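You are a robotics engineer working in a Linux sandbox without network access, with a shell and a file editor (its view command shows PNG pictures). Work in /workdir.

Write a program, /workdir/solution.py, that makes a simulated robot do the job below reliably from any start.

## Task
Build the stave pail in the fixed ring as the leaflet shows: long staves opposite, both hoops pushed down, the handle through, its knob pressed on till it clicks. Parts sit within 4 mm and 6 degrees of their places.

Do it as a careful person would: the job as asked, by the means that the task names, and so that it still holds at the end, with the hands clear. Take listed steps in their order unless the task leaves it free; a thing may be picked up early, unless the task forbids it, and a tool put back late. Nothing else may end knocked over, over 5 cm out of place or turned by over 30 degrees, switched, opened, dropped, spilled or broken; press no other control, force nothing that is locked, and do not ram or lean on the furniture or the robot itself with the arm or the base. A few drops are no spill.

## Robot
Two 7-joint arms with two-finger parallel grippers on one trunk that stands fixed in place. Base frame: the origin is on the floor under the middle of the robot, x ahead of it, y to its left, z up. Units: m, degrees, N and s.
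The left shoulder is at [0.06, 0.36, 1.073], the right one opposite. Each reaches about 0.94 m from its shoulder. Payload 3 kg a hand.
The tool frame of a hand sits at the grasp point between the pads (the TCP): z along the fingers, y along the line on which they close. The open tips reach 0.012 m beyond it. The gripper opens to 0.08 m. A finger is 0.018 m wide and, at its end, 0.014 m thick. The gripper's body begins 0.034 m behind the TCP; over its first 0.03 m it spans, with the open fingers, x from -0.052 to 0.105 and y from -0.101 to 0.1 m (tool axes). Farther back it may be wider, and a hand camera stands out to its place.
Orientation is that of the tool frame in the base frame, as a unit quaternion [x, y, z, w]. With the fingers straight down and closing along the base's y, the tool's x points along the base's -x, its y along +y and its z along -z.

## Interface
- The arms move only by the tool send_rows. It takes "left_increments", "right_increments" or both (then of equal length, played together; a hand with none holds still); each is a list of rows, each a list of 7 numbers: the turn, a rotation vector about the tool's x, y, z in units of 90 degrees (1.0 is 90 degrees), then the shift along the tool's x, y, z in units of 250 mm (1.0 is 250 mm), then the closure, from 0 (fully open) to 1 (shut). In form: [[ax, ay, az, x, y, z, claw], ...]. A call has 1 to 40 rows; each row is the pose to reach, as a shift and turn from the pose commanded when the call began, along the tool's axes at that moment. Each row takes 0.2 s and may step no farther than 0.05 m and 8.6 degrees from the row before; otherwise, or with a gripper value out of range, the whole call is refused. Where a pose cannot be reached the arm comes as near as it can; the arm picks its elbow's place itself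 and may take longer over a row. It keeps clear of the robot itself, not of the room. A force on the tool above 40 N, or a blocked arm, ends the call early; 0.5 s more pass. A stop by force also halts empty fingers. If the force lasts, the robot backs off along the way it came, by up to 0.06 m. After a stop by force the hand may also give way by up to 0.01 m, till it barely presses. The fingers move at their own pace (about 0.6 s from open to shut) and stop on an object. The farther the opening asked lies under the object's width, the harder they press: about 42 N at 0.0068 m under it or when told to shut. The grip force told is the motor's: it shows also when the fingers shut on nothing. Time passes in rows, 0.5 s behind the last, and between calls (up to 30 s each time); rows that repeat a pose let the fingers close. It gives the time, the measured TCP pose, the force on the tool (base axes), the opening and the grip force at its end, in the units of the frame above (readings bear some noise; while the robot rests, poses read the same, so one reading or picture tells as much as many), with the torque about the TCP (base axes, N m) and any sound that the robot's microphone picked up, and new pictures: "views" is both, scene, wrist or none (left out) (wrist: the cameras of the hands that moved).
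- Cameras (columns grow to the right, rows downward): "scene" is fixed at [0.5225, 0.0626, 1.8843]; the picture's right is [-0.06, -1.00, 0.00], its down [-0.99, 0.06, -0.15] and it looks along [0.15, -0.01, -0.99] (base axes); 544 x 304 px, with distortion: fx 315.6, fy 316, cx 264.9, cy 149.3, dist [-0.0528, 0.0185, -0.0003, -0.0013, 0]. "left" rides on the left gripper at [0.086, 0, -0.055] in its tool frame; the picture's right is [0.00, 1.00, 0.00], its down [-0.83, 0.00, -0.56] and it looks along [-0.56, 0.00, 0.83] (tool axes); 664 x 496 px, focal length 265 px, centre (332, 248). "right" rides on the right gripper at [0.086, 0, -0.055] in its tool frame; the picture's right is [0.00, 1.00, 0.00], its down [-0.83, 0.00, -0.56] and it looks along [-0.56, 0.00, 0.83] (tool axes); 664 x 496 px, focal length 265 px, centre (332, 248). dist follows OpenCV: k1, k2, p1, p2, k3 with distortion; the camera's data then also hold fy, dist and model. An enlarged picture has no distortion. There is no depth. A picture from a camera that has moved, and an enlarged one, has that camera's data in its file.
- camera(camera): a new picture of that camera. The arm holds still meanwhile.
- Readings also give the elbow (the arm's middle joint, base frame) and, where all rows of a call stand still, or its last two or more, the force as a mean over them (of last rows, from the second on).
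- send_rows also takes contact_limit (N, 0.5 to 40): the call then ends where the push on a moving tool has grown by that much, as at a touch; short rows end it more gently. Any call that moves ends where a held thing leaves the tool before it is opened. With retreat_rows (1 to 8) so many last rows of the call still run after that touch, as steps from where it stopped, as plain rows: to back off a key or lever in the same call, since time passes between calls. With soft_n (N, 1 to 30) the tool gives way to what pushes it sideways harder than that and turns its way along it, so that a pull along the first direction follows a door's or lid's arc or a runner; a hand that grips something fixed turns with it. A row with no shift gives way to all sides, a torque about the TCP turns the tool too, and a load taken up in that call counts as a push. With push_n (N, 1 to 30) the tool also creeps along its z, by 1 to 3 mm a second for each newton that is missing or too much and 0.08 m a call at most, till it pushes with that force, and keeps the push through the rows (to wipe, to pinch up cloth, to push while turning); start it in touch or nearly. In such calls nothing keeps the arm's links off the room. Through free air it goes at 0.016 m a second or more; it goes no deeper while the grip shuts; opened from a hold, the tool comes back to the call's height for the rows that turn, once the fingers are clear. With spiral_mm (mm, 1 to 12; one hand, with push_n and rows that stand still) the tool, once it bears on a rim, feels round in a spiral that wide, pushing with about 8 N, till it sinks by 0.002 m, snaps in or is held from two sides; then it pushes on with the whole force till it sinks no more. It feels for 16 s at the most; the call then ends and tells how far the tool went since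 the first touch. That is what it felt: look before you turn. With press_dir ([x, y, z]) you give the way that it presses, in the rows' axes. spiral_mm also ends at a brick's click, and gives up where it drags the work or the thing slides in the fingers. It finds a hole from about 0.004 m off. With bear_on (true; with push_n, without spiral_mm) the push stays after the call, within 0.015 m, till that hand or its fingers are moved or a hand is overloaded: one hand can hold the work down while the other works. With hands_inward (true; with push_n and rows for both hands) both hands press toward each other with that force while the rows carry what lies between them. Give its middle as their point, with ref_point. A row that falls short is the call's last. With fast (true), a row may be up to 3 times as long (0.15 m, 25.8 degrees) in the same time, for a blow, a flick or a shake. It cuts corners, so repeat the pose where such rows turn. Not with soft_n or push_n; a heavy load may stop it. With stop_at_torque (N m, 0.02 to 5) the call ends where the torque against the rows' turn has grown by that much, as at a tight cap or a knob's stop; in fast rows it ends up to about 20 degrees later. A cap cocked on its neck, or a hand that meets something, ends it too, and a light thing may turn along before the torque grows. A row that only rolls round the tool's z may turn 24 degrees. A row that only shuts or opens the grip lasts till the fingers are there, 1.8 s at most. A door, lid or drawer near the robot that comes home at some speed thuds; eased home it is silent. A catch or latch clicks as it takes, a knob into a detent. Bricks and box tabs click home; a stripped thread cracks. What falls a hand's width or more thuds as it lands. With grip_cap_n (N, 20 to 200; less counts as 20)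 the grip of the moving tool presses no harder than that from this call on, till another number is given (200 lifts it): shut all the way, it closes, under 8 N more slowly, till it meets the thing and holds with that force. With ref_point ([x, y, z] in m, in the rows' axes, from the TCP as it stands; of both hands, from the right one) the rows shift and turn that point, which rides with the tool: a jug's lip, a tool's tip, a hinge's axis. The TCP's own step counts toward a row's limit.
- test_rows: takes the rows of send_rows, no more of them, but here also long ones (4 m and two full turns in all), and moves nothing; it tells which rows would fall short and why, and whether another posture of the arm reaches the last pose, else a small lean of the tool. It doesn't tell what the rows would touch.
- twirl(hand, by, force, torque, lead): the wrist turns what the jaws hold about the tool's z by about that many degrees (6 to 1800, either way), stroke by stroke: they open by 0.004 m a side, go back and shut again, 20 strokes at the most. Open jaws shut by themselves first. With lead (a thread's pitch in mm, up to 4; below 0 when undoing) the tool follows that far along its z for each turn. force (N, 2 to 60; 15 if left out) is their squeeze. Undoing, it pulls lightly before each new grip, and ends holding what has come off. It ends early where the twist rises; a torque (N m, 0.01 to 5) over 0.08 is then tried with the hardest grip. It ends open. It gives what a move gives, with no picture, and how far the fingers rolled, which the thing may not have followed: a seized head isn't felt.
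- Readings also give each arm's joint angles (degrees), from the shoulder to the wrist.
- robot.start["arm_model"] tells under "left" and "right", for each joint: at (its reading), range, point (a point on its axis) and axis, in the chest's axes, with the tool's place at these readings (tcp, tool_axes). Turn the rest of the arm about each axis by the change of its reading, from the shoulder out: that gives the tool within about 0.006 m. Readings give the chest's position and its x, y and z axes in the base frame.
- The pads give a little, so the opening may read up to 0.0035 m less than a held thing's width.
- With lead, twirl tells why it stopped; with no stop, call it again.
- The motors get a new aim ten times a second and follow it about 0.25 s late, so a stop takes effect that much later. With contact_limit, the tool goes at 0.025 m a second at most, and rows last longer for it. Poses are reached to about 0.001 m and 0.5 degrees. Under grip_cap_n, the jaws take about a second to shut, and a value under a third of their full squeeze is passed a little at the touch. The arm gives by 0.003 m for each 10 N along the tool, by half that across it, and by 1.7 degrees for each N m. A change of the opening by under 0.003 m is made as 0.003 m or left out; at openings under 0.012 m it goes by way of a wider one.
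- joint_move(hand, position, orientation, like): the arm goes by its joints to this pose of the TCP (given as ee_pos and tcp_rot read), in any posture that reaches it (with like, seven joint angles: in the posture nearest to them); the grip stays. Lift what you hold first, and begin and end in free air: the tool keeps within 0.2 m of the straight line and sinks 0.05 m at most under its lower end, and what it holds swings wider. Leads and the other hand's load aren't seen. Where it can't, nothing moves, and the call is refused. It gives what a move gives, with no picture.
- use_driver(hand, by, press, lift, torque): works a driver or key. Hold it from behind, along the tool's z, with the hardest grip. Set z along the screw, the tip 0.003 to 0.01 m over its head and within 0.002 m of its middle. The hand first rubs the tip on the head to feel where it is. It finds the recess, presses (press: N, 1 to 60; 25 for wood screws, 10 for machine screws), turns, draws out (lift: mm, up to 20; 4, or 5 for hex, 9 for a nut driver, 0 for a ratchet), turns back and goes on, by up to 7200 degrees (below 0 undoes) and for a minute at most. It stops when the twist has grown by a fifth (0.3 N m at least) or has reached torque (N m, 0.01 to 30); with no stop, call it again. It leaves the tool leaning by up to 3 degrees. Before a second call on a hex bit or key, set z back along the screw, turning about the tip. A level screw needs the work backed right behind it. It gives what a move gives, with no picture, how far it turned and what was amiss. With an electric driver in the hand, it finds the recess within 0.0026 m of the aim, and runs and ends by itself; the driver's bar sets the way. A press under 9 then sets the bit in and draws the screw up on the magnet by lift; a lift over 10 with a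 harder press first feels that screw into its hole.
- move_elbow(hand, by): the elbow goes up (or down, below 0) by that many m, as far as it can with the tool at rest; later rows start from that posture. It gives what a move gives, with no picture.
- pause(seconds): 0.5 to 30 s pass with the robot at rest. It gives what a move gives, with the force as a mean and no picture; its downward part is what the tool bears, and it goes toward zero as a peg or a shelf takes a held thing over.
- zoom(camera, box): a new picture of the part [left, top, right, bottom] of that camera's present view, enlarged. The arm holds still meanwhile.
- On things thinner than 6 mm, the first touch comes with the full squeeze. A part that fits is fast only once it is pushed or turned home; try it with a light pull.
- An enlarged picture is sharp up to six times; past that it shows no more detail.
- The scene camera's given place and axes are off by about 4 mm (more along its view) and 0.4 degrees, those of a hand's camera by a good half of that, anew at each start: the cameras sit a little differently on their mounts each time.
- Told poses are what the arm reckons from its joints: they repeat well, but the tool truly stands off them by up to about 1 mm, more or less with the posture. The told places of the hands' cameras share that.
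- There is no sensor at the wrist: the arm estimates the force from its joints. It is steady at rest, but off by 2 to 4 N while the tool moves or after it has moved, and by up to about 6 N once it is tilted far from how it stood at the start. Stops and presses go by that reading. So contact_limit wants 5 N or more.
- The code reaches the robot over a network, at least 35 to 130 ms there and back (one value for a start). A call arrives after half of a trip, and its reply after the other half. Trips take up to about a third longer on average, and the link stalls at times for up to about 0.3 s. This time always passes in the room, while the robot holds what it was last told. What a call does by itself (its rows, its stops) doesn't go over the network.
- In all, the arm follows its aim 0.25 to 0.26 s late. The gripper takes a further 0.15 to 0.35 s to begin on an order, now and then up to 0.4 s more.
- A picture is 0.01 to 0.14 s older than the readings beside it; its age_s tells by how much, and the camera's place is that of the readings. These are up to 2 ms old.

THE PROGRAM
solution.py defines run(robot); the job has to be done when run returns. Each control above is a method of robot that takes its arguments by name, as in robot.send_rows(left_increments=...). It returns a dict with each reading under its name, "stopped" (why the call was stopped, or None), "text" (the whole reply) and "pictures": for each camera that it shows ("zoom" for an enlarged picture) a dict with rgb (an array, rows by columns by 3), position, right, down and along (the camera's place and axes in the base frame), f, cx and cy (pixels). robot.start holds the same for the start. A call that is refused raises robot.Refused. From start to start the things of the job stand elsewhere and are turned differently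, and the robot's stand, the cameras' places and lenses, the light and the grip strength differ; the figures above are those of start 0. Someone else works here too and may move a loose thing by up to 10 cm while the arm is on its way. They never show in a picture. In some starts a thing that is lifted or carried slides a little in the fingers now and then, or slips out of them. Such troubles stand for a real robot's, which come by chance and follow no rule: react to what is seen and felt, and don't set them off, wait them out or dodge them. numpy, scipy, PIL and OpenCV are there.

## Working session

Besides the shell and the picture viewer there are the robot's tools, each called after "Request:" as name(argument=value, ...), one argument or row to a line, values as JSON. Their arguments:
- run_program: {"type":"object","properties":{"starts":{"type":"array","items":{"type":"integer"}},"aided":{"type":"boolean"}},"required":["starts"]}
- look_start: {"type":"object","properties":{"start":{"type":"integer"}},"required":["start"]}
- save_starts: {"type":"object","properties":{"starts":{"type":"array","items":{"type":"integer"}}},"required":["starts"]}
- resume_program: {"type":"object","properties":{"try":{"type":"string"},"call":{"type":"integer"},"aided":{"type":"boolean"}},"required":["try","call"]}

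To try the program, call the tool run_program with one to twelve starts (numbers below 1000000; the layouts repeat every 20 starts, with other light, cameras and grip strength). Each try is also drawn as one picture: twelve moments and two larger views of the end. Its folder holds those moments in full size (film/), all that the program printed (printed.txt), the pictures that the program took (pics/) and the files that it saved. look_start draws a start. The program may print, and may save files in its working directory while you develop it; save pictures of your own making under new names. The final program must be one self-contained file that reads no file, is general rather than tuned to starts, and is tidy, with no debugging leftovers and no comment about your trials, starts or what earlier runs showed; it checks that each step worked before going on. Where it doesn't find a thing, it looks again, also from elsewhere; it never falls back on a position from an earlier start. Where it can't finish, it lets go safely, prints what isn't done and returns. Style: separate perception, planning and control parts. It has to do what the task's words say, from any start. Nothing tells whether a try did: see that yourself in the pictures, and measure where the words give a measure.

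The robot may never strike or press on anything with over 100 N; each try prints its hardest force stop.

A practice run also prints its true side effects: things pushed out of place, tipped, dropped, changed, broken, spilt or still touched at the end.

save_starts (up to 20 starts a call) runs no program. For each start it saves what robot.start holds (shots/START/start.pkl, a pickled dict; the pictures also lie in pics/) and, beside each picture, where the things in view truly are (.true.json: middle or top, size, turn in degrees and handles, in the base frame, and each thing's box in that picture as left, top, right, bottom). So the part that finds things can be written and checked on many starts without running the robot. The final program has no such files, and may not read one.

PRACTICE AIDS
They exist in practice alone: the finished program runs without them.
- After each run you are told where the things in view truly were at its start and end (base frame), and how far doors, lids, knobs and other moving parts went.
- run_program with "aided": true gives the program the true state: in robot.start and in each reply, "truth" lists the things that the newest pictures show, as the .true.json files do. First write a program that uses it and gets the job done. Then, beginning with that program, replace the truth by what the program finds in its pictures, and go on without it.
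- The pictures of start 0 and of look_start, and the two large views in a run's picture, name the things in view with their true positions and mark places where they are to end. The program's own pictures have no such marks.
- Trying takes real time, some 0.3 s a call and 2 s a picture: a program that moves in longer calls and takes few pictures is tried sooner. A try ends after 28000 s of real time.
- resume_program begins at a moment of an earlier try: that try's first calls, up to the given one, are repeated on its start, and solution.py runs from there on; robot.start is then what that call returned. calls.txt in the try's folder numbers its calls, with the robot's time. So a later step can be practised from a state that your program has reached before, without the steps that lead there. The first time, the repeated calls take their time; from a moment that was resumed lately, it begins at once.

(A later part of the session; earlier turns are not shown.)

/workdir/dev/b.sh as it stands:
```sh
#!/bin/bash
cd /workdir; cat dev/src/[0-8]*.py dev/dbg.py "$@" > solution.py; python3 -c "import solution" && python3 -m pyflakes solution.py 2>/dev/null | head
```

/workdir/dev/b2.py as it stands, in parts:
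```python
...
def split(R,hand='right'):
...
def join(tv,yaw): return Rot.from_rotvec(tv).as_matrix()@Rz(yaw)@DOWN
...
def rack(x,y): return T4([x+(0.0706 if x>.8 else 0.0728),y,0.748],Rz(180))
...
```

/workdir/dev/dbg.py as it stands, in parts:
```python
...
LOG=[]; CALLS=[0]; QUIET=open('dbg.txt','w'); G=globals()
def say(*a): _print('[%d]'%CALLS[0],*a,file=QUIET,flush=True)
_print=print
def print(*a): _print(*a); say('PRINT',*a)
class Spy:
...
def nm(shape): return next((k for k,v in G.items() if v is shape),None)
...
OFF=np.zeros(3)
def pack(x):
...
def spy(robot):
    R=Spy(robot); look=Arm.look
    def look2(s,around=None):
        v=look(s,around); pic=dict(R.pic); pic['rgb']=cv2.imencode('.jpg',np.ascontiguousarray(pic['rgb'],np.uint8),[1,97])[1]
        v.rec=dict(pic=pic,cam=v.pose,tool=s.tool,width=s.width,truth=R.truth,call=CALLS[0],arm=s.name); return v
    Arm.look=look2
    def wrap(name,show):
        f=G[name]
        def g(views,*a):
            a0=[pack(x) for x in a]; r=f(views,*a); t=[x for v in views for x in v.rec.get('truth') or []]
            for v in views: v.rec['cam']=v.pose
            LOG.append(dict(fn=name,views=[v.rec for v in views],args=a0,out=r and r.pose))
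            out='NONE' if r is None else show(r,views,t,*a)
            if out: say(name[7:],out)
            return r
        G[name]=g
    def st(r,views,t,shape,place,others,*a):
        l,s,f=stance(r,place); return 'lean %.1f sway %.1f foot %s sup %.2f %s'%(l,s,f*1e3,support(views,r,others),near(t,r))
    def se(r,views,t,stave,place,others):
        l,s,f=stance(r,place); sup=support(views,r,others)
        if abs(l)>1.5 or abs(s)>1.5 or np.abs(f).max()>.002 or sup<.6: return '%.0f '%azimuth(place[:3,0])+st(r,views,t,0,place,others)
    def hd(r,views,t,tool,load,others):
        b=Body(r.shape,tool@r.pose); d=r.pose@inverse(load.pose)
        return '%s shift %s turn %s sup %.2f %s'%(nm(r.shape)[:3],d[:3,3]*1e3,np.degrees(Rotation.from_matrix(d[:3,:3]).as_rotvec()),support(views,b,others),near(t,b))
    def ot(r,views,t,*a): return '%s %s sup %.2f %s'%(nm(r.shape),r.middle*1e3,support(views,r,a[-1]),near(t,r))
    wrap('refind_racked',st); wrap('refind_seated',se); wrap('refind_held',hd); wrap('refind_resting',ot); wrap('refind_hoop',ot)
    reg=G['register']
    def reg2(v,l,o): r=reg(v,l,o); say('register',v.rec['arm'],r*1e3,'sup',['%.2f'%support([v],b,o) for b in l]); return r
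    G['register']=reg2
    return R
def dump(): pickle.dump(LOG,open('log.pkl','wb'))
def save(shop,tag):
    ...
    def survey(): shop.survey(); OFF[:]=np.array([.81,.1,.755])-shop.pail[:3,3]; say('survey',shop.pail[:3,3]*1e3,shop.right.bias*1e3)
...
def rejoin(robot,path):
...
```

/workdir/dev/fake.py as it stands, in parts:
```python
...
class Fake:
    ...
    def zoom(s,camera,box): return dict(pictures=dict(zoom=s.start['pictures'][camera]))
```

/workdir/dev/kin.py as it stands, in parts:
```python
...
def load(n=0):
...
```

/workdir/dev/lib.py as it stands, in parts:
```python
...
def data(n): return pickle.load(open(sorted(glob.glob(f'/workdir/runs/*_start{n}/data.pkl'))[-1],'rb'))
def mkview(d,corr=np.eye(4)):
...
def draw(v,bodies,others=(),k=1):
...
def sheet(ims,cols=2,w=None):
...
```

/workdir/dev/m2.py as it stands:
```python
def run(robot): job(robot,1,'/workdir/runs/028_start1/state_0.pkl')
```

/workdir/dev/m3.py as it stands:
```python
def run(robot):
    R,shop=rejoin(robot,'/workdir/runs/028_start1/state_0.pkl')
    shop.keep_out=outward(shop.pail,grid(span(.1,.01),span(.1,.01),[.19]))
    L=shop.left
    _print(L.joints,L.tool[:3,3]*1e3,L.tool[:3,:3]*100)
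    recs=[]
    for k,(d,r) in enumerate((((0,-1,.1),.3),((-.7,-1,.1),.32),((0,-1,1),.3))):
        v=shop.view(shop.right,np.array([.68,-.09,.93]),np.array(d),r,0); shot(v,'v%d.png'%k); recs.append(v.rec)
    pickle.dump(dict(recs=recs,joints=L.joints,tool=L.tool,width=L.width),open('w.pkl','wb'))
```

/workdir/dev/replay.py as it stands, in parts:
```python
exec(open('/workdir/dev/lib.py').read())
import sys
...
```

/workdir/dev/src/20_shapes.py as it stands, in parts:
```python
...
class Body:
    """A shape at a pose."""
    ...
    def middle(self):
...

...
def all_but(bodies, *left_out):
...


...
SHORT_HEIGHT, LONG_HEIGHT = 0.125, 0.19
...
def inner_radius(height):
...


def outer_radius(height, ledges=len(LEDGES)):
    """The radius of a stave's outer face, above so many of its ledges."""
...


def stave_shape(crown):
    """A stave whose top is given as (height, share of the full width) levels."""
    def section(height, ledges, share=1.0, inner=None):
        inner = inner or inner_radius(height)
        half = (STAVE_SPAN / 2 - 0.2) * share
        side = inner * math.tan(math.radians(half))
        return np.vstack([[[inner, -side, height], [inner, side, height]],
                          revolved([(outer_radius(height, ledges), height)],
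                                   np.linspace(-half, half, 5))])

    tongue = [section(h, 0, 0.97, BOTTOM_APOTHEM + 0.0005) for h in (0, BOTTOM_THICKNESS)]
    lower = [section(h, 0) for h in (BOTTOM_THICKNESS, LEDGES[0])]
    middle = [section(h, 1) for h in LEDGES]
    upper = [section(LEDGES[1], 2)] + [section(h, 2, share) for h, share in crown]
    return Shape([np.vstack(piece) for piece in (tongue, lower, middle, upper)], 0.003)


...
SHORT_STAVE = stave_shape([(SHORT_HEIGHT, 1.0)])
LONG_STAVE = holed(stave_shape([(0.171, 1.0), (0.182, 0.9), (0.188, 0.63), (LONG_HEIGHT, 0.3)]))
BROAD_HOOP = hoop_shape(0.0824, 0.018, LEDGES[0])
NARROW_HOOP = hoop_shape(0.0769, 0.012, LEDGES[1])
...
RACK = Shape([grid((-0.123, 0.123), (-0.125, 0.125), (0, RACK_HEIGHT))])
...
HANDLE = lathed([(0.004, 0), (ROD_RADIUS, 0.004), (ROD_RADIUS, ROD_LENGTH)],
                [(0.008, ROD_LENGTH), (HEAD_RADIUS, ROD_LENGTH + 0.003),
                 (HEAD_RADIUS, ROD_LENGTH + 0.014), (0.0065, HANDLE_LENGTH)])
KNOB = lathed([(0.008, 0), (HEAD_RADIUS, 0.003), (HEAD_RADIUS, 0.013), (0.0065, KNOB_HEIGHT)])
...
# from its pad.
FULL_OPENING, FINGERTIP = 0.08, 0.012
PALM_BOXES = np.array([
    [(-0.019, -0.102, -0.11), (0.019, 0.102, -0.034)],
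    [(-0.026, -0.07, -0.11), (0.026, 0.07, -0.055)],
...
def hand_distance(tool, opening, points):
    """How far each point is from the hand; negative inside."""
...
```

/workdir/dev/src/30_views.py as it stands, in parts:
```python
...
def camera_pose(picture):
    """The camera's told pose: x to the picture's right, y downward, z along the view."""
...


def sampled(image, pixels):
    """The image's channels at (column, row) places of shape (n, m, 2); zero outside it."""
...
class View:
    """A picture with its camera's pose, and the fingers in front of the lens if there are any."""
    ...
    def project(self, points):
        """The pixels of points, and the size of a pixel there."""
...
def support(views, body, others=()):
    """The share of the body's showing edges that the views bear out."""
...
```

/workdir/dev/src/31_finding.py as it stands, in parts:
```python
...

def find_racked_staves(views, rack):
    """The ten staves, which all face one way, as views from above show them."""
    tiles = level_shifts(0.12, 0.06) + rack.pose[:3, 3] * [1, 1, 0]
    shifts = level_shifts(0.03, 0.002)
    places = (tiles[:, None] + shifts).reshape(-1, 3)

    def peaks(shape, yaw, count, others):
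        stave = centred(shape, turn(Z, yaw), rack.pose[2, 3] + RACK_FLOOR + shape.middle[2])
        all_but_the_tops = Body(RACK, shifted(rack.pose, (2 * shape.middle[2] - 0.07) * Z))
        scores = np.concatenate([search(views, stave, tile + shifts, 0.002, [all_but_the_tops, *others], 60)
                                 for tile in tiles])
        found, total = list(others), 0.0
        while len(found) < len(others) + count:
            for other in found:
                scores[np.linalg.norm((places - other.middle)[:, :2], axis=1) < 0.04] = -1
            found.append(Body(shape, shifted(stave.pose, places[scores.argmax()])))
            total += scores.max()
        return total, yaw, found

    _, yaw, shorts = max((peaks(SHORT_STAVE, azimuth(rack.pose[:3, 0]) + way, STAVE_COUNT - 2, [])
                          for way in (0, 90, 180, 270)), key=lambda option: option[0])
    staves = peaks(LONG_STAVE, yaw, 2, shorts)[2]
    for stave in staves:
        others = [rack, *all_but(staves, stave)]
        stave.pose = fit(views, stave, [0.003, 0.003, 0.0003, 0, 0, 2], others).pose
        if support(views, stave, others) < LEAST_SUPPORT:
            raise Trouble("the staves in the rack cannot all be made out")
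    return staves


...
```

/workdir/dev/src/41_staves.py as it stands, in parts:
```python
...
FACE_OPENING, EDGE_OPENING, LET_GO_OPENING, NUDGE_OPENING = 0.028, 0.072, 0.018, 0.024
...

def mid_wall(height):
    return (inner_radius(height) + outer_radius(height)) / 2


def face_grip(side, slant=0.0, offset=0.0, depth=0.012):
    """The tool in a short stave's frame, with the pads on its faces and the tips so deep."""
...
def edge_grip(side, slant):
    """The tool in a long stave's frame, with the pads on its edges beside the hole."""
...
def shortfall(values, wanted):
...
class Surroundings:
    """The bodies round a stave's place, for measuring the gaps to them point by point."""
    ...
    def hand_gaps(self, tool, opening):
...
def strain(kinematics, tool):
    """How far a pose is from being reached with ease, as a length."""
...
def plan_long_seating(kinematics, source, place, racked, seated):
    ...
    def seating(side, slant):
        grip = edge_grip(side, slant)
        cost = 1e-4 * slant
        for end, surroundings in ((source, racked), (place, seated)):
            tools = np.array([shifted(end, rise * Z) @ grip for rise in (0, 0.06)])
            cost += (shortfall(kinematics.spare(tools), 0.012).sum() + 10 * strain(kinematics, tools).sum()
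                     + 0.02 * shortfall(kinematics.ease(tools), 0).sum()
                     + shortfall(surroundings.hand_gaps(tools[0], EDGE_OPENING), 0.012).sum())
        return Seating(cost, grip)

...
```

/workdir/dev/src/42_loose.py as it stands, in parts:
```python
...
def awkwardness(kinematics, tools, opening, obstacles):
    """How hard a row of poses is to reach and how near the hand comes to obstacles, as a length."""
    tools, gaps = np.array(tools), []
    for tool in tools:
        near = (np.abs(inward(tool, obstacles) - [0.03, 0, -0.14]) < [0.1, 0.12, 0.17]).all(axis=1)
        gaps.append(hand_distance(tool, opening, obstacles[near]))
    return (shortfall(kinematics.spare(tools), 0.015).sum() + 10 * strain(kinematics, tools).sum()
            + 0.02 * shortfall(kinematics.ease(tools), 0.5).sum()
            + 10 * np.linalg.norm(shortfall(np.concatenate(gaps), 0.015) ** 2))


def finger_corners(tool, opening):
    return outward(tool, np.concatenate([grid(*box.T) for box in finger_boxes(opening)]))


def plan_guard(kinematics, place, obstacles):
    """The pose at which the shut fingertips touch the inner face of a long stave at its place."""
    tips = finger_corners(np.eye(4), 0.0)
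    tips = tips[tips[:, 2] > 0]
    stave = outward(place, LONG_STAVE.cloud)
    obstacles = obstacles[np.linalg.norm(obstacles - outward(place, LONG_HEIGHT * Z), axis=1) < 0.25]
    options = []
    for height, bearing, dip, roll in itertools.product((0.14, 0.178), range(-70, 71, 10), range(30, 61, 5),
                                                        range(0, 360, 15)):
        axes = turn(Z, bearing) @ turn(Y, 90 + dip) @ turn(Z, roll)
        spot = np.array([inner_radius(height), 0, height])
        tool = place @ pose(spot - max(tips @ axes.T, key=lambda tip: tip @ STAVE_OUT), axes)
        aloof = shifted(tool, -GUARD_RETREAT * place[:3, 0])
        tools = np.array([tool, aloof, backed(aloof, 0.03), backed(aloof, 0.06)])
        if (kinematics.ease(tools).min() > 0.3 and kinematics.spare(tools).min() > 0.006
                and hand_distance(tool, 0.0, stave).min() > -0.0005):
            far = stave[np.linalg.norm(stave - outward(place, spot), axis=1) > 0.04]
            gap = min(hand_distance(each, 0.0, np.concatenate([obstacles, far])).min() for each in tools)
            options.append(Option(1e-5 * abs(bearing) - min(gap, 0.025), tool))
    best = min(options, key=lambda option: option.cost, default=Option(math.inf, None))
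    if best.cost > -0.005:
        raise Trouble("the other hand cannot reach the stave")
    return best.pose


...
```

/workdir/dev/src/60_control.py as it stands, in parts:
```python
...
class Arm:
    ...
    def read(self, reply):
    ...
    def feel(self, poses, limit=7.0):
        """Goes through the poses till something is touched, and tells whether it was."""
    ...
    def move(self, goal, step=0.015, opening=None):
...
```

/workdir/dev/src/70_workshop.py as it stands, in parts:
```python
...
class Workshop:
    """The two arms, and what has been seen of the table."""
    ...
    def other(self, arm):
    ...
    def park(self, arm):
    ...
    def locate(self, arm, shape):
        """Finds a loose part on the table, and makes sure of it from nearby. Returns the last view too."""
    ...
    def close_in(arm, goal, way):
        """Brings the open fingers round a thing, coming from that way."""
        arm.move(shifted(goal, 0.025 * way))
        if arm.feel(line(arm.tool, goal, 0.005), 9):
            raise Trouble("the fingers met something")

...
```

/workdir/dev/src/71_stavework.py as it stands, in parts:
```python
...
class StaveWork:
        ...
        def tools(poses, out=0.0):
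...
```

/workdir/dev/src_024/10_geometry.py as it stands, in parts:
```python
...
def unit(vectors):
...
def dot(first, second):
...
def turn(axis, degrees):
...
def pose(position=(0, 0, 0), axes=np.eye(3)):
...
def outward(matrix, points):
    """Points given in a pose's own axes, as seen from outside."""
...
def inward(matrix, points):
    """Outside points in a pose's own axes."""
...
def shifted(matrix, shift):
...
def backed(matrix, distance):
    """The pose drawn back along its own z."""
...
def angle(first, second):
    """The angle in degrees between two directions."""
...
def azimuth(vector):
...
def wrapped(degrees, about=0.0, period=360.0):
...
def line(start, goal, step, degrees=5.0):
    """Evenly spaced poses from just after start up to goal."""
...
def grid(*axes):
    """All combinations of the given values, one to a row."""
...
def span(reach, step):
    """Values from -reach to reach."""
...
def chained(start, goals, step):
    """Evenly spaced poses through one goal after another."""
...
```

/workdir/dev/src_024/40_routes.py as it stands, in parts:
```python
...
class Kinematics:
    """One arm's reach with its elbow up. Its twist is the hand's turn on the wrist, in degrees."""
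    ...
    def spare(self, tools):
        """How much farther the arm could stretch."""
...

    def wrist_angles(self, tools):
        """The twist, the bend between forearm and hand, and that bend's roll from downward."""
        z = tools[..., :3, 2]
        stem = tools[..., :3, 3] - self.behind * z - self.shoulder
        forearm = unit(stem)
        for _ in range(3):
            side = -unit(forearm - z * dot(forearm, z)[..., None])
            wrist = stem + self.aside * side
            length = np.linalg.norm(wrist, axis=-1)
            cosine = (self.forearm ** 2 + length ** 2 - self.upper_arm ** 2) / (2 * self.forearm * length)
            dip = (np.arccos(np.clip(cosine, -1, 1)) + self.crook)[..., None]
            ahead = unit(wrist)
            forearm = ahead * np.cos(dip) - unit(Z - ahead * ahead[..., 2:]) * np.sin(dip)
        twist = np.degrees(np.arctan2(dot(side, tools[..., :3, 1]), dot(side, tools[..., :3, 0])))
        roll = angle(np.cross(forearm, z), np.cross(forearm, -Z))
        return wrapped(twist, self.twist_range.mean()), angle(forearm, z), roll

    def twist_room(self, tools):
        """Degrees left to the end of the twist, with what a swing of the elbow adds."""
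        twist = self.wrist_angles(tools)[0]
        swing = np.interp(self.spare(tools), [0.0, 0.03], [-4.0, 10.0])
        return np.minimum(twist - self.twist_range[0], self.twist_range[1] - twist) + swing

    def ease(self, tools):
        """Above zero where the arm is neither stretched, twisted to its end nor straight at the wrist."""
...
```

View /workdir/pics/m.png

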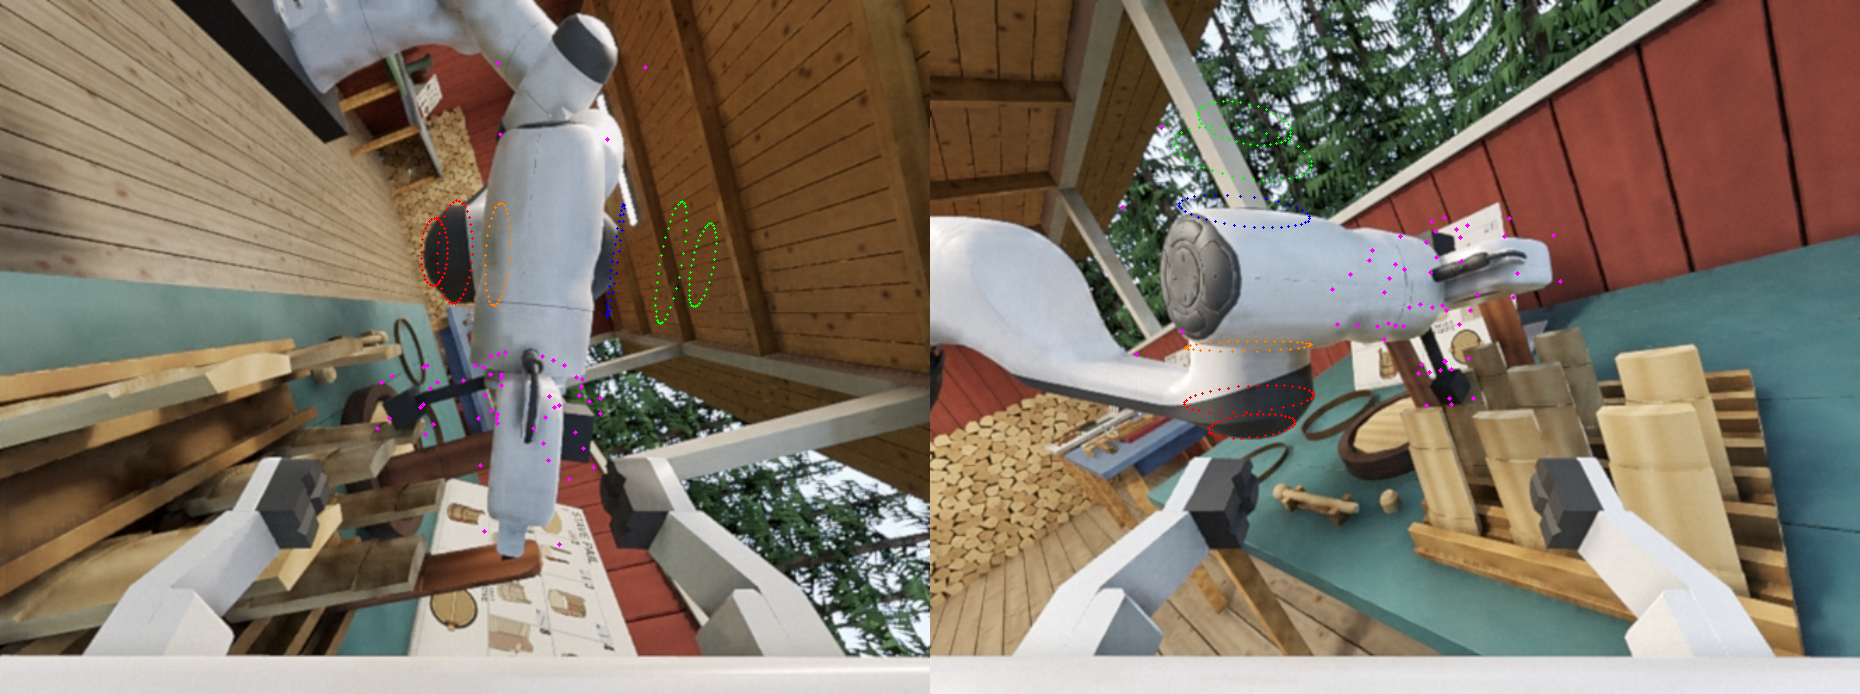

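```bash
cd /workdir; python3 - <<'E'
import re
p='dev/src/40_routes.py'; s=open(p).read()
old=s[s.index('    def wrist_angles(self, tools):'):s.index('    def twist_room')]
new='''    def _posture(self, tools):
        """The way from the hand's stem to the wrist, and the forearm's direction."""
        z = tools[..., :3, 2]
        stem = tools[..., :3, 3] - self.behind * z - self.shoulder
        forearm = unit(stem)
        for _ in range(3):
            side = -unit(forearm - z * dot(forearm, z)[..., None])
            wrist = stem + self.aside * side
            length = np.linalg.norm(wrist, axis=-1)
            cosine = (self.forearm ** 2 + length ** 2 - self.upper_arm ** 2) / (2 * self.forearm * length)
            dip = (np.arccos(np.clip(cosine, -1, 1)) + self.crook)[..., None]
            ahead = unit(wrist)
            forearm = ahead * np.cos(dip) - unit(Z - ahead * ahead[..., 2:]) * np.sin(dip)
        return side, forearm

    def wrist_angles(self, tools):
        """The twist, the bend between forearm and hand, and that bend's roll from downward."""
        side, forearm = self._posture(tools)
        z = tools[..., :3, 2]
        twist = np.degrees(np.arctan2(dot(side, tools[..., :3, 1]), dot(side, tools[..., :3, 0])))
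        roll = angle(np.cross(forearm, z), np.cross(forearm, -Z))
        return wrapped(twist, self.twist_range.mean()), angle(forearm, z), roll

    def wrist_distance(self, tool, points):
        """How far each point is from the wrist, which bulges out on one side."""
        side, forearm = self._posture(tool)
        wrist = tool[:3, 3] - self.behind * tool[:3, 2] + self.aside * side
        bulge = wrist + WRIST_BULGE * unit(np.cross(tool[:3, 2], forearm))
        return np.linalg.norm(points[:, None] - [wrist, bulge], axis=2).min(axis=1) - WRIST_RADIUS

    def gaps(self, tools, opening, points):
        """The gaps between the points and the hand with its wrist, on its way through the poses."""
        return np.min([np.minimum(hand_distance(tool, opening, points), self.wrist_distance(tool, points))
                       for tool in tools], axis=0)

'''
s=s.replace(old,new); open(p,'w').write(s)
p='dev/src/20_shapes.py'; s=open(p).read()
s=s.replace("FULL_OPENING, FINGERTIP = 0.08, 0.012\n","FULL_OPENING, FINGERTIP = 0.08, 0.012\nWRIST_RADIUS, WRIST_BULGE = 0.06, 0.075\n"); open(p,'w').write(s)
E
cat > dev/t1.py <<'E'
exec(open('/workdir/dev/lib.py').read())
S=pickle.load(open('runs/028_start1/state_0.pkl','rb'))
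Ks=[]
for t in S['arms']:
    K=Kinematics.__new__(Kinematics); K.__dict__=t[3]; Ks.append(K)
rk=[Body(globals()[n],p) for n,p in S['racked']]
longs=sorted([b for b in rk if b.shape is LONG_STAVE],key=lambda b:b.middle[1])
st=longs[1]; place=S['pail']@pose(axes=turn(Z,90)); K=Ks[0]; print(K.twist_range)
ra=Surroundings(all_but(rk,*longs),st.pose); se=Surroundings([Body(LONG_STAVE,S['pail']@pose(axes=turn(Z,-90)))],place)
for side in(-1,1):
  for sl in range(-20,80,8):
    g=edge_grip(side,sl); o=[]
    for e,su in((st.pose,ra),(place,se)):
        t=e@g; ts=np.array([t,shifted(t,.06*Z)])
        o+=['sp',K.spare(ts)*1e3,'ang',np.round(K.wrist_angles(t)),'ease %.1f'%K.ease(ts).min(),'gap %.0f'%(1e3*K.gaps([backed(t,d) for d in (0,.02,.04,.06,.08)],EDGE_OPENING,su.tops).min())]
    if sl>30: print(side,sl,*o,'x up %.1f'%t[2,0])
E
python3 dev/t1.py
```

```text
[-209.05  118.95]
-1 36 sp [-27.05 -27.76] ang [43. 50. 23.] ease -14.9 gap 28 sp [52.15 47.88] ang [-100.   62.   38.] ease 2.1 gap 115 x up -0.5
-1 44 sp [-13.53 -12.42] ang [49. 43. 31.] ease -7.8 gap 18 sp [54.48 51.67] ang [-105.   64.   46.] ease 2.2 gap 115 x up -0.7
-1 52 sp [-3.53 -0.53] ang [58. 37. 42.] ease -2.8 gap 9 sp [55.57 54.41] ang [-110.   67.   55.] ease 2.4 gap 114 x up -0.8
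-1 60 sp [3.13 7.89] ang [68. 31. 62.] ease 0.5 gap -2 sp [55.38 56.06] ang [-115.   71.   62.] ease 2.5 gap 114 x up -0.8
-1 68 sp [ 6.93 13.17] ang [80. 29. 84.] ease 0.4 gap -11 sp [53.92 56.59] ang [-118.   75.   69.] ease 2.8 gap 114 x up -0.9
-1 76 sp [ 8.63 15.93] ang [ 94.  31. 101.] ease 0.6 gap -12 sp [51.22 55.98] ang [-121.   80.   76.] ease 2.7 gap 115 x up -1.0
1 36 sp [-27.05 -27.76] ang [-137.   50.   23.] ease -14.9 gap 67 sp [52.15 47.88] ang [80. 62. 38.] ease 2.1 gap 101 x up 0.5
1 44 sp [-13.53 -12.42] ang [-131.   43.   31.] ease -7.8 gap 60 sp [54.48 51.67] ang [75. 64. 46.] ease 2.2 gap 115 x up 0.7
1 52 sp [-3.53 -0.53] ang [-122.   37.   42.] ease -2.8 gap 39 sp [55.57 54.41] ang [70. 67. 55.] ease 2.4 gap 114 x up 0.8
1 60 sp [3.13 7.89] ang [-112.   31.   62.] ease 0.5 gap 22 sp [55.38 56.06] ang [65. 71. 62.] ease 2.5 gap 114 x up 0.8
1 68 sp [ 6.93 13.17] ang [-100.   29.   84.] ease 0.4 gap 30 sp [53.92 56.59] ang [62. 75. 69.] ease 2.8 gap 114 x up 0.9
1 76 sp [ 8.63 15.93] ang [-86.  31. 101.] ease 0.6 gap 28 sp [51.22 55.98] ang [59. 80. 76.] ease 2.7 gap 115 x up 1.0
```

```bash
cd /workdir; python3 - <<'E'
p='dev/src/40_routes.py'; s=open(p).read()
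old=s[s.index('    def gaps(self, tools, opening, points):'):s.index('    def twist_room')]
new='''    def gaps(self, tools, opening, points):
        """How near the hand or its wrist comes to each point, on its way through the poses."""
        gaps = np.full(len(points), 1.0)
        for tool in tools:
            near = (np.abs(inward(tool, points) - [0.03, 0, -0.14]) < [0.11, 0.13, 0.18]).all(axis=1)
            gaps[near] = np.minimum(gaps[near], hand_distance(tool, opening, points[near]))
            gaps = np.minimum(gaps, self.wrist_distance(tool, points))
        return gaps

'''
s=s.replace(old,new); open(p,'w').write(s)
p='dev/src/41_staves.py'; s=open(p).read()
s=s.replace('''            cost += (shortfall(kinematics.spare(tools), 0.012).sum() + 10 * strain(kinematics, tools).sum()
                     + 0.02 * shortfall(kinematics.ease(tools), 0).sum()
                     + shortfall(surroundings.hand_gaps(tools[0], EDGE_OPENING), 0.012).sum())
''','''            way_in = [backed(tools[0], distance) for distance in np.arange(0, 0.1, 0.02)]
            cost += (shortfall(kinematics.spare(tools), 0.012).sum() + 10 * strain(kinematics, tools).sum()
                     + 0.02 * shortfall(kinematics.ease(tools), 0).sum()
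                     + shortfall(kinematics.gaps(way_in, EDGE_OPENING, surroundings.tops), 0.018).sum())
''')
open(p,'w').write(s)
p='dev/src/42_loose.py'; s=open(p).read()
old=s[s.index('    tools, gaps = np.array(tools), []'):s.index('def finger_corners')]
s=s.replace(old,'''    tools = np.array(tools)
    return (shortfall(kinematics.spare(tools), 0.015).sum() + 10 * strain(kinematics, tools).sum()
            + 0.02 * shortfall(kinematics.ease(tools), 0.5).sum()
            + 10 * np.linalg.norm(shortfall(kinematics.gaps(tools, opening, obstacles), 0.015) ** 2))


''')
s=s.replace("gap = min(hand_distance(each, 0.0, np.concatenate([obstacles, far])).min() for each in tools)","gap = kinematics.gaps(tools, 0.0, np.concatenate([obstacles, far])).min()")
s=s.replace("outward(place, LONG_HEIGHT * Z), axis=1) < 0.25]","outward(place, LONG_HEIGHT * Z), axis=1) < 0.35]")
open(p,'w').write(s)
p='dev/src/70_workshop.py'; s=open(p).read()
s=s.replace('''        arm.move(shifted(goal, 0.025 * way))
        if arm.feel(line(arm.tool, goal, 0.005), 9):
''','''        if arm.feel(chained(arm.tool, [shifted(goal, 0.025 * way), goal], 0.005), 9):
''')
open(p,'w').write(s)
E
cat > dev/m3.py <<'E'
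def run(robot):
    R,shop=rejoin(robot,'/workdir/runs/028_start1/state_0.pkl')
E
dev/b.sh dev/m2.py
```

```text
(no output)
```

Request:
resume_program(
  try="028_start1",
  call=88,
)

```text
start 1: the program crashed; ended at 561 s after 279 calls; force stops 0; side effects: none; picture: runs/046_start1/film.png
truly, at the start (base frame, m): long stave middle [0.854, -0.263, 0.843], turned -180.0 degrees; short stave middle [0.785, -0.18, 0.81], turned -180.0 degrees; short stave middle [0.785, -0.097, 0.81], turned -180.0 degrees; short stave middle [0.717, -0.263, 0.81], turned -180.0 degrees; short stave middle [0.717, -0.18, 0.81], turned -180.0 degrees; long stave middle [0.854, -0.097, 0.843], turned -180.0 degrees; short stave middle [0.717, -0.097, 0.81], turned -180.0 degrees; short stave middle [0.649, -0.263, 0.81], turned -180.0 degrees; short stave middle [0.649, -0.18, 0.81], turned -180.0 degrees; short stave middle [0.649, -0.097, 0.81], turned -180.0 degrees; broad hoop middle [0.87, 0.335, 0.749], turned -90.0 degrees; narrow hoop middle [0.688, 0.414, 0.746], turned -86.0 degrees; pail handle middle [0.644, 0.134, 0.758], turned 0.0 degrees; handle knob middle [0.671, 0.014, 0.75], turned -19.0 degrees; pail bottom middle [0.81, 0.1, 0.761], turned -90.0 degrees
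truly, at the end (base frame, m): long stave middle [0.808, 0.028, 0.85], turned -91.0 degrees; short stave middle [0.879, 0.078, 0.817], turned -18.0 degrees; short stave middle [0.785, -0.097, 0.81], turned -180.0 degrees; short stave middle [0.717, -0.263, 0.81], turned -180.0 degrees; short stave middle [0.717, -0.18, 0.81], turned -180.0 degrees; long stave middle [0.809, 0.172, 0.85], turned 90.0 degrees; short stave middle [0.717, -0.097, 0.81], turned -180.0 degrees; short stave middle [0.649, -0.263, 0.81], turned -180.0 degrees; short stave middle [0.649, -0.18, 0.81], turned -180.0 degrees; short stave middle [0.852, 0.04, 0.817], turned -54.0 degrees; broad hoop middle [0.87, 0.335, 0.749], turned -90.0 degrees; narrow hoop middle [0.688, 0.414, 0.746], turned -86.0 degrees; pail handle middle [0.644, 0.134, 0.758], turned 0.0 degrees; handle knob middle [0.671, 0.014, 0.75], turned -19.0 degrees; pail bottom middle [0.81, 0.1, 0.761], turned -90.0 degrees
Taking a stave: it is not where it stood
Taking a stave: the fingers did not close on it
Taking a stave: the fingers did not close on it
Taking a stave: the fingers did not close on it
Taking a stave: the fingers did not close on it
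Taking a stave: the fingers did not close on it
real 471
Traceback (most recent call last):
  File "solution.py", line 2386, in run
    def run(robot): job(robot,1,'/workdir/runs/028_start1/state_0.pkl')
                    ~~~^^^^^^^^^^^^^^^^^^^^^^^^^^^^^^^^^^^^^^^^^^^^^^^^
  File "solution.py", line 2379, in job
    for k in range(first,min(last+1,len(steps))): say('######## step',k); steps[k](); report(R,'   =>'); save(shop,str(k))
                                                                          ~~~~~~~~^^
  File "solution.py", line 2377, in <lambda>
    steps=[survey,lambda:StaveWork(shop).run(),lambda:HoopWork(shop,BROAD_HOOP).run(),lambda:HoopWork(shop,NARROW_HOOP).run(),handle,knob]
                         ~~~~~~~~~~~~~~~~~~~^^
  File "solution.py", line 1803, in run
    arm = self.seat(self.shop.pail @ pose(axes=turn(Z, degrees)), choose)
  File "solution.py", line 2371, in seat2
    def seat2(s,place,choose): say('=== seat',round(azimuth(place[:3,0]))); return seat(s,place,choose)
                                                                                   ~~~~^^^^^^^^^^^^^^^^
  File "solution.py", line 1841, in seat
    arm, stave, plan = choose(place, seated)
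                       ~~~~~~^^^^^^^^^^^^^^^
  File "solution.py", line 1824, in choose_short
    return shop.left, self.hand_over(), other_plan
                      ~~~~~~~~~~~~~~^^
  File "solution.py", line 1833, in hand_over
    self.fetch(shop.right, stave, face_grip(1, depth=0.016))
    ~~~~~~~~~~^^^^^^^^^^^^^^^^^^^^^^^^^^^^^^^^^^^^^^^^^^^^^^
  File "solution.py", line 1872, in fetch
    raise Trouble("a stave could not be taken from the rack")
<run_path>.Trouble: a stave could not be taken from the rack
```

```bash
cd /workdir; cat runs/046_start1/dbg.txt | cut -c1-170
```

```text
[88] ######## step 1
[88] === seat -90
[94] racked lean -0.7 sway 0.1 foot [-0.3  0.1  0.1] sup 0.75 
[98] held LON shift [-1.2  0.6  0.5] turn [ 0.2 -0.2 -0. ] sup 0.73 
[103] held LON shift [-1.   0.5  1. ] turn [0.3 0.1 0.4] sup 0.85 
[105] held LON shift [-0.2  0.1  0.2] turn [0.3 0.1 0.2] sup 0.84 
[133]    -> 
[133] === seat 90
[143] racked lean 0.0 sway -0.1 foot [-0.8 -0.4 -0.3] sup 0.74 
[147] held LON shift [0.6 0.9 0.7] turn [-0.1  0.2  0.3] sup 0.83 
[151] held LON shift [ 0.4 -0.4 -0.1] turn [0.1 0.1 0.1] sup 0.76 
[153] held LON shift [-0.4  0.1  0.5] turn [-0.  -0.1 -0. ] sup 0.78 
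[184]    -> 
[184] === seat -54
[190] racked lean 0.1 sway 0.0 foot [-0.8 -0.6  0.1] sup 0.87 
[194] held SHO shift [-0.   0.5  0. ] turn [ 0.2 -0.1  1.3] sup 0.81 
[199] held SHO shift [ 0.2 -0.3  0.4] turn [-0.   0.3  0. ] sup 0.91 
[201] held SHO shift [ 0.3 -0.  -0.4] turn [ 0.2 -0.2  0.5] sup 0.82 
[214]    -> 
[214] === seat -18
[224] racked lean -0.1 sway 0.0 foot [-0.5 -0.6  0.2] sup 0.82 
[228] held SHO shift [ 0.   0.4 -0.1] turn [ 0.8 -0.1  0.1] sup 0.80 
[234] held SHO shift [-0.3 -0.1 -0.2] turn [ 0.2 -0.  -0.2] sup 0.80 
[236] held SHO shift [ 0.1  0.1 -0. ] turn [-0.  -0.   0.1] sup 0.79 
[252] racked lean -0.1 sway 0.1 foot [0.3 0.5 0.3] sup 0.81 
[256] held SHO shift [-0.2 -0.5  0.1] turn [-0.2 -0.   0.5] sup 0.82 
[262] held SHO shift [-0.3  0.4 -0.1] turn [ 0.1 -0.1  0.3] sup 0.88 
[264] held SHO shift [-0.3  0.5 -0.2] turn [-0.   0.1 -0.2] sup 0.88 
[276] seated -90 lean 0.4 sway -0.5 foot [-0.7 -2.4 -0.9] sup 0.78 
[276]    -> 
[276] === seat 18
[286] racked NONE
[286] PRINT Taking a stave: it is not where it stood
[292] racked NONE
[292] racked lean 7.2 sway 0.0 foot [  0.1 -34.4  -0. ] sup 0.38 
[295] racked lean 1.8 sway -0.0 foot [ 0.5 10.5 -0. ] sup 0.38 
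[298] PRINT Taking a stave: the fingers did not close on it
[303] racked lean 3.4 sway -0.0 foot [ -0.3 -12.2   0. ] sup 0.38 
[309] racked lean 1.8 sway -0.0 foot [ 0.9 12.6  0. ] sup 0.39 
[312] PRINT Taking a stave: the fingers did not close on it
[319] racked lean 3.5 sway 0.0 foot [-0.4 -9.   0. ] sup 0.40 
[325] racked lean -5.4 sway 0.0 foot [ -0.1 -10.3   0. ] sup 0.39 
[328] PRINT Taking a stave: the fingers did not close on it
[335] racked lean 3.4 sway -0.0 foot [-0.   1.6  0. ] sup 0.45 
[341] racked lean -5.8 sway -0.0 foot [  0.  -10.4  -0. ] sup 0.38 
[344] PRINT Taking a stave: the fingers did not close on it
[351] racked lean 8.5 sway -0.0 foot [ 0.1 -5.3 -0. ] sup 0.39 
[357] racked lean -5.8 sway -0.1 foot [-0.3 -6.9 -0.1] sup 0.39 
[360] PRINT Taking a stave: the fingers did not close on it
[367] racked lean 8.4 sway -0.0 foot [ 0.2  3.2 -0. ] sup 0.36 
```

```bash
cd /workdir; cat > dev/t1.py <<'E'
exec(open('/workdir/dev/lib.py').read())
S=pickle.load(open('runs/028_start1/state_0.pkl','rb'))
print([(n[:3],tuple((Body(globals()[n],p).middle[:2]*1e3).round())) for n,p in S['racked']])
L=pickle.load(open('runs/046_start1/log.pkl','rb')); ims=[]
for e in L:
    if e['fn']=='refind_racked':
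        b=Body(globals()[e['args'][0]],e['args'][1]); print(e['views'][0]['call'],e['views'][0]['arm'],b.middle*1e3)
        if 280<e['views'][-1]['call']<296: ims.append(draw(mkview(e['views'][-1]),[b]))
sheet(ims,2)
E
rm -f pics/m.png; python3 dev/t1.py
```

```text
[('SHO', (np.float64(648.0), np.float64(-264.0))), ('SHO', (np.float64(716.0), np.float64(-263.0))), ('SHO', (np.float64(648.0), np.float64(-181.0))), ('SHO', (np.float64(716.0), np.float64(-181.0))), ('SHO', (np.float64(648.0), np.float64(-98.0))), ('SHO', (np.float64(716.0), np.float64(-98.0))), ('SHO', (np.float64(769.0), np.float64(-221.0))), ('SHO', (np.float64(784.0), np.float64(-180.0))), ('LON', (np.float64(854.0), np.float64(-263.0))), ('LON', (np.float64(853.0), np.float64(-98.0)))]
94 right [ 853.6  -263.32  843.27]
143 left [853.23 -97.72 843.19]
190 left [647.75 -97.7  810.62]
224 right [ 783.52 -180.42  810.66]
252 left [647.75 -97.7  810.62]
286 right [ 768.7 -220.9  810.5]
292 right [ 768.7 -220.9  810.5]
292 right [ 768.7 -220.9  810.5]
295 right [ 769.09 -186.5   810.5 ]
303 right [ 768.97 -197.02  810.5 ]
309 right [ 769.11 -184.78  810.5 ]
319 right [ 768.97 -197.4   810.5 ]
325 right [ 769.07 -188.36  810.5 ]
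335 right [ 769.19 -178.02  810.5 ]
341 right [ 769.17 -179.65  810.5 ]
351 right [ 769.29 -169.24  810.5 ]
357 right [ 769.35 -163.95  810.5 ]
367 right [ 769.43 -157.1   810.5 ]
```

```bash
cd /workdir; ls runs/028_start1/pics | tail -30 | grep png | tr '\n' ' '; sed -n 70,90p runs/028_start1/calls.txt | tr '\n' ';'; cat > dev/t1.py <<'E'
exec(open('/workdir/dev/lib.py').read())
S=pickle.load(open('runs/028_start1/state_0.pkl','rb'))
rk=[Body(globals()[n],p) for n,p in S['racked']]; rack=Body(RACK,S['rack']); bias,corr=S['arms'][1][:2]
fs=[f for f in sorted(glob.glob('runs/028_start1/pics/*.json')) if 70<int(f.split('/')[-1][:3])<=89]; print(fs)
vs=[]
for f in fs[-3:]:
    d=json.load(open(f)); d['rgb']=np.array(Image.open(f[:-4]+'png').convert('RGB')); vs.append(View(d,shifted(camera_pose(d),bias)@corr))
for b in rk: print(b.middle*1e3,support(vs,b,[rack,*all_but(rk,b)]))
sheet([draw(v,rk,[rack]) for v in vs],3)
E
rm -f pics/m.png; python3 dev/t1.py
```

```text
064_zoom.png 072_zoom.png 078_zoom.png 084_zoom.png 090_zoom.png 096_zoom.png 101_zoom.png 107_zoom.png 114_zoom.png 120_zoom.png 126_zoom.png 128_zoom.png 142_zoom.png 147_zoom.png 154_zoom.png 70 92.3 s send_rows;71 93.2 s send_rows;72 94.2 s send_rows;73 95.1 s send_rows;74 95.2 s zoom;75 97.5 s send_rows;76 98.5 s send_rows;77 99.4 s send_rows;78 100.3 s send_rows;79 100.4 s zoom;80 103.8 s send_rows;81 104.8 s send_rows;82 105.7 s send_rows;83 105.7 s zoom;84 111.9 s send_rows;85 112.8 s send_rows;86 113.7 s send_rows;87 114.7 s send_rows;88 114.7 s zoom;89 118.6 s send_rows;90 121.9 s send_rows;['runs/028_start1/pics/072_zoom.json', 'runs/028_start1/pics/078_zoom.json', 'runs/028_start1/pics/084_zoom.json']
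[ 647.76 -263.59  810.66] 0.0
[ 715.83 -263.36  810.63] 0.0
[ 647.75 -180.78  810.62] 0.0
[ 715.59 -180.58  810.6 ] 0.0
[647.75 -97.7  810.62] 0.0
[715.58 -97.64 810.58] 0.0
[ 768.7 -220.9  810.5] 0.0
[ 783.52 -180.42  810.66] 0.0
[ 853.6  -263.32  843.27] 0.0
[853.23 -97.72 843.19] 0.0
```

```bash
cd /workdir; cat > dev/t1.py <<'E'
exec(open('/workdir/dev/lib.py').read())
S=pickle.load(open('runs/028_start1/state_0.pkl','rb'))
rk=[Body(globals()[n],p) for n,p in S['racked']]; rack=Body(RACK,S['rack']); bias,corr=S['arms'][1][:2]
n=sum(1 for l in open('runs/028_start1/calls.txt') if 'zoom' in l and int(l.split()[0])<=88)
fs=sorted(glob.glob('runs/028_start1/pics/*zoom.json'))[:n]; print(fs[-3:])
vs=[]
for f in fs[-3:]:
    d=json.load(open(f)); d['rgb']=np.array(Image.open(f[:-4]+'png').convert('RGB')); vs.append(View(d,shifted(camera_pose(d),bias)@corr))
for b in rk: print(b.middle*1e3,support(vs,b,[rack,*all_but(rk,b)]))
print(rack.middle,azimuth(rack.pose[:3,0]))
for b in find_racked_staves(vs,rack): print(b.middle*1e3)
sheet([draw(v,rk,[rack]) for v in vs],3)
E
rm -f pics/m.png; python3 dev/t1.py
```

```text
['runs/028_start1/pics/096_zoom.json', 'runs/028_start1/pics/101_zoom.json', 'runs/028_start1/pics/107_zoom.json']
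[ 647.76 -263.59  810.66] 0.799393714471281
[ 715.83 -263.36  810.63] 0.8026282446840838
[ 647.75 -180.78  810.62] 0.8168191004126771
[ 715.59 -180.58  810.6 ] 0.8458322719855431
[647.75 -97.7  810.62] 0.8034980712339405
[715.58 -97.64 810.58] 0.8589997051740886
[ 768.7 -220.9  810.5] 0.5905968272276059
[ 783.52 -180.42  810.66] 0.6748413463772683
[ 853.6  -263.32  843.27] 0.7067045729383743
[853.23 -97.72 843.19] 0.7292227592284698
[ 0.75 -0.18  0.76] 0.0
[ 647.76 -263.59  810.66]
[ 715.83 -263.36  810.63]
[ 647.75 -180.78  810.62]
[ 715.59 -180.58  810.6 ]
[647.75 -97.7  810.62]
[715.58 -97.64 810.58]
[ 768.7 -220.9  810.5]
[ 783.52 -180.42  810.66]
[ 853.6  -263.32  843.27]
[853.2  -97.84 843.19]
```

View /workdir/pics/m.png

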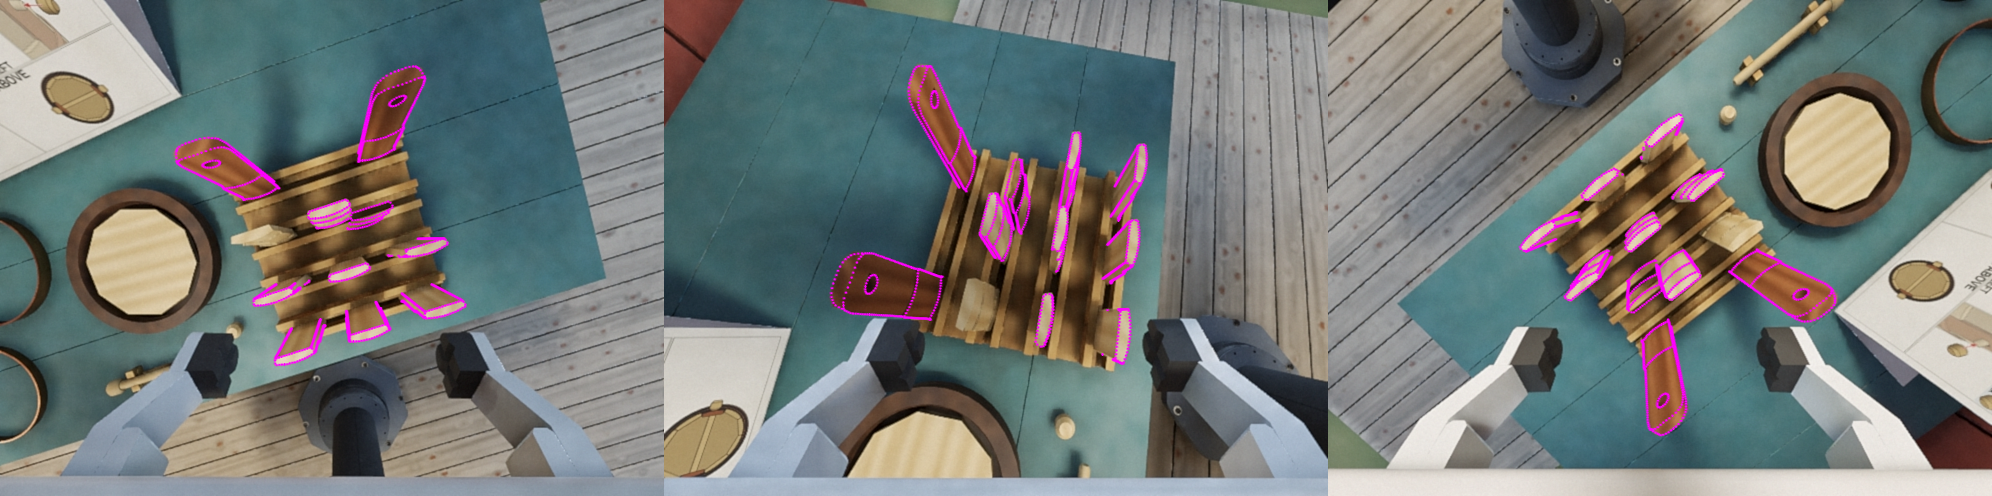

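```bash
cd /workdir; ls runs/*/data.pkl; python3 - <<'E'
import pickle,glob,collections
for f in sorted(glob.glob('/workdir/runs/*/data.pkl'))[-14:]:
    D=pickle.load(open(f,'rb'))
    try: print(f.split('/')[-2],dict(collections.Counter((d['tag'],d['arm'][0]) for d in D['views'])))
    except Exception as e: print(f,type(D),e)
E
ls runs
```

```text
runs/022_start2/data.pkl
runs/023_start3/data.pkl
runs/023_start4/data.pkl
runs/023_start5/data.pkl
runs/023_start9/data.pkl
/workdir/runs/022_start2/data.pkl <class 'dict'> 'arm'
/workdir/runs/023_start3/data.pkl <class 'dict'> 'arm'
/workdir/runs/023_start4/data.pkl <class 'dict'> 'arm'
/workdir/runs/023_start5/data.pkl <class 'dict'> 'arm'
/workdir/runs/023_start9/data.pkl <class 'dict'> 'arm'
002_start16
003_start10
004_start16
005_start16
006_start16
007_start1
007_start2
007_start3
007_start4
007_start5
007_start6
008_start10
008_start11
008_start12
008_start13
008_start2
008_start7
008_start8
008_start9
009_start16
010_start1
011_start1
012_start1
013_start1
014_start1
015_start1
016_start1
017_start1
018_start1
019_start1
020_start1
021_start2
022_start2
023_start3
023_start4
023_start5
023_start9
024_start1
025_start1
026_start1
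027_start1
028_start1
029_start1
030_start1
031_start1
032_start1
033_start1
034_start1
035_start1
036_start1
037_start1
038_start1
039_start1
040_start1
041_start1
042_start1
043_start1
044_start1
045_start1
046_start1
```

```bash
cd /workdir; python3 - <<'E'
p='dev/src/31_finding.py'; s=open(p).read()
s=s.replace('''def find_racked_staves(views, rack):''','''def paleness(views, stave, shifts):
    """How pale the views show a short stave's top, for each shift of it: 0 to 1."""
    top = outward(stave.pose, grid([mid_wall(SHORT_HEIGHT)], span(0.012, 0.006), [SHORT_HEIGHT]))
    return np.mean([sampled(view.lab[..., 0], view.project(top + shifts[:, None])[0]).min(axis=1)
                    for view in views], axis=0) / 100


def find_racked_staves(views, rack):''')
s=s.replace('''                                 for tile in tiles])
''','''                                 for tile in tiles])
        if shape is SHORT_STAVE:
            scores += paleness(views, stave, places)
''')
open(p,'w').write(s)
p='dev/src/41_staves.py'; s=open(p).read()
old='''def mid_wall(height):
    return (inner_radius(height) + outer_radius(height)) / 2


'''
s=s.replace(old,''); open(p,'w').write(s)
p='dev/src/20_shapes.py'; s=open(p).read()
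s=s.replace('def stave_shape(crown):',old+'def stave_shape(crown):'); open(p,'w').write(s)
p='dev/dbg.py'; s=open(p).read()
s=s.replace("    reg=G['register']\n","""    frs=G['find_racked_staves']
    def frs2(views,rack):
        e=dict(fn='frs',views=[v.rec for v in views],args=[rack.pose],out=None); LOG.append(e); r=frs(views,rack); e['out']=pack(r)
        say('rack',rack.middle*1e3,' '.join('%.0f,%.0f:%.2f'%(*b.middle[:2]*1e3,support(views,b,[rack,*all_but(r,b)])) for b in r)); return r
    G['find_racked_staves']=frs2
    fp=G['footprints']
    def fp2(view,tint,variants,count=3,known=()):
        r=fp(view,tint,variants,count,known); LOG.append(dict(fn='fp',views=[view.rec],args=[tint,nm(variants[0].shape),pack(list(known))],out=pack(r)))
        say('footprints',nm(variants[0].shape),[tuple(int(x) for x in b.middle*1e3) for b in r]); return r
    G['footprints']=fp2
    reg=G['register']
""")
open(p,'w').write(s)
E
sed -i 's/^sheet.*//' dev/t1.py; python3 dev/t1.py | tail -10
cat > dev/m3.py <<'E'
def run(robot):
    R=spy(robot); shop=Workshop(R); t=_time.time()
    try:
        shop.survey(); OFF[:]=np.array([.81,.1,.755])-shop.pail[:3,3]; say('survey',shop.pail[:3,3]*1e3,shop.right.bias*1e3); save(shop,'0')
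        for arm,shape in ((shop.right,KNOB),(shop.left,BROAD_HOOP),(shop.left,NARROW_HOOP),(shop.left,HANDLE)):
            shop.park(shop.other(arm)); say('==',nm(shape))
            try: shop.locate(arm,shape)
            except Trouble as e: print(nm(shape),e)
    finally: dump(); _print('real',round(_time.time()-t))
E
dev/b.sh dev/m3.py
```

```text
[ 647.76 -263.59  810.66]
[ 715.83 -263.36  810.63]
[ 647.75 -180.78  810.62]
[647.75 -97.7  810.62]
[ 715.59 -180.58  810.6 ]
[715.58 -97.64 810.58]
[ 783.52 -180.37  810.66]
[783.65 -97.62 810.56]
[ 853.6  -263.32  843.27]
[853.2  -97.84 843.19]
```

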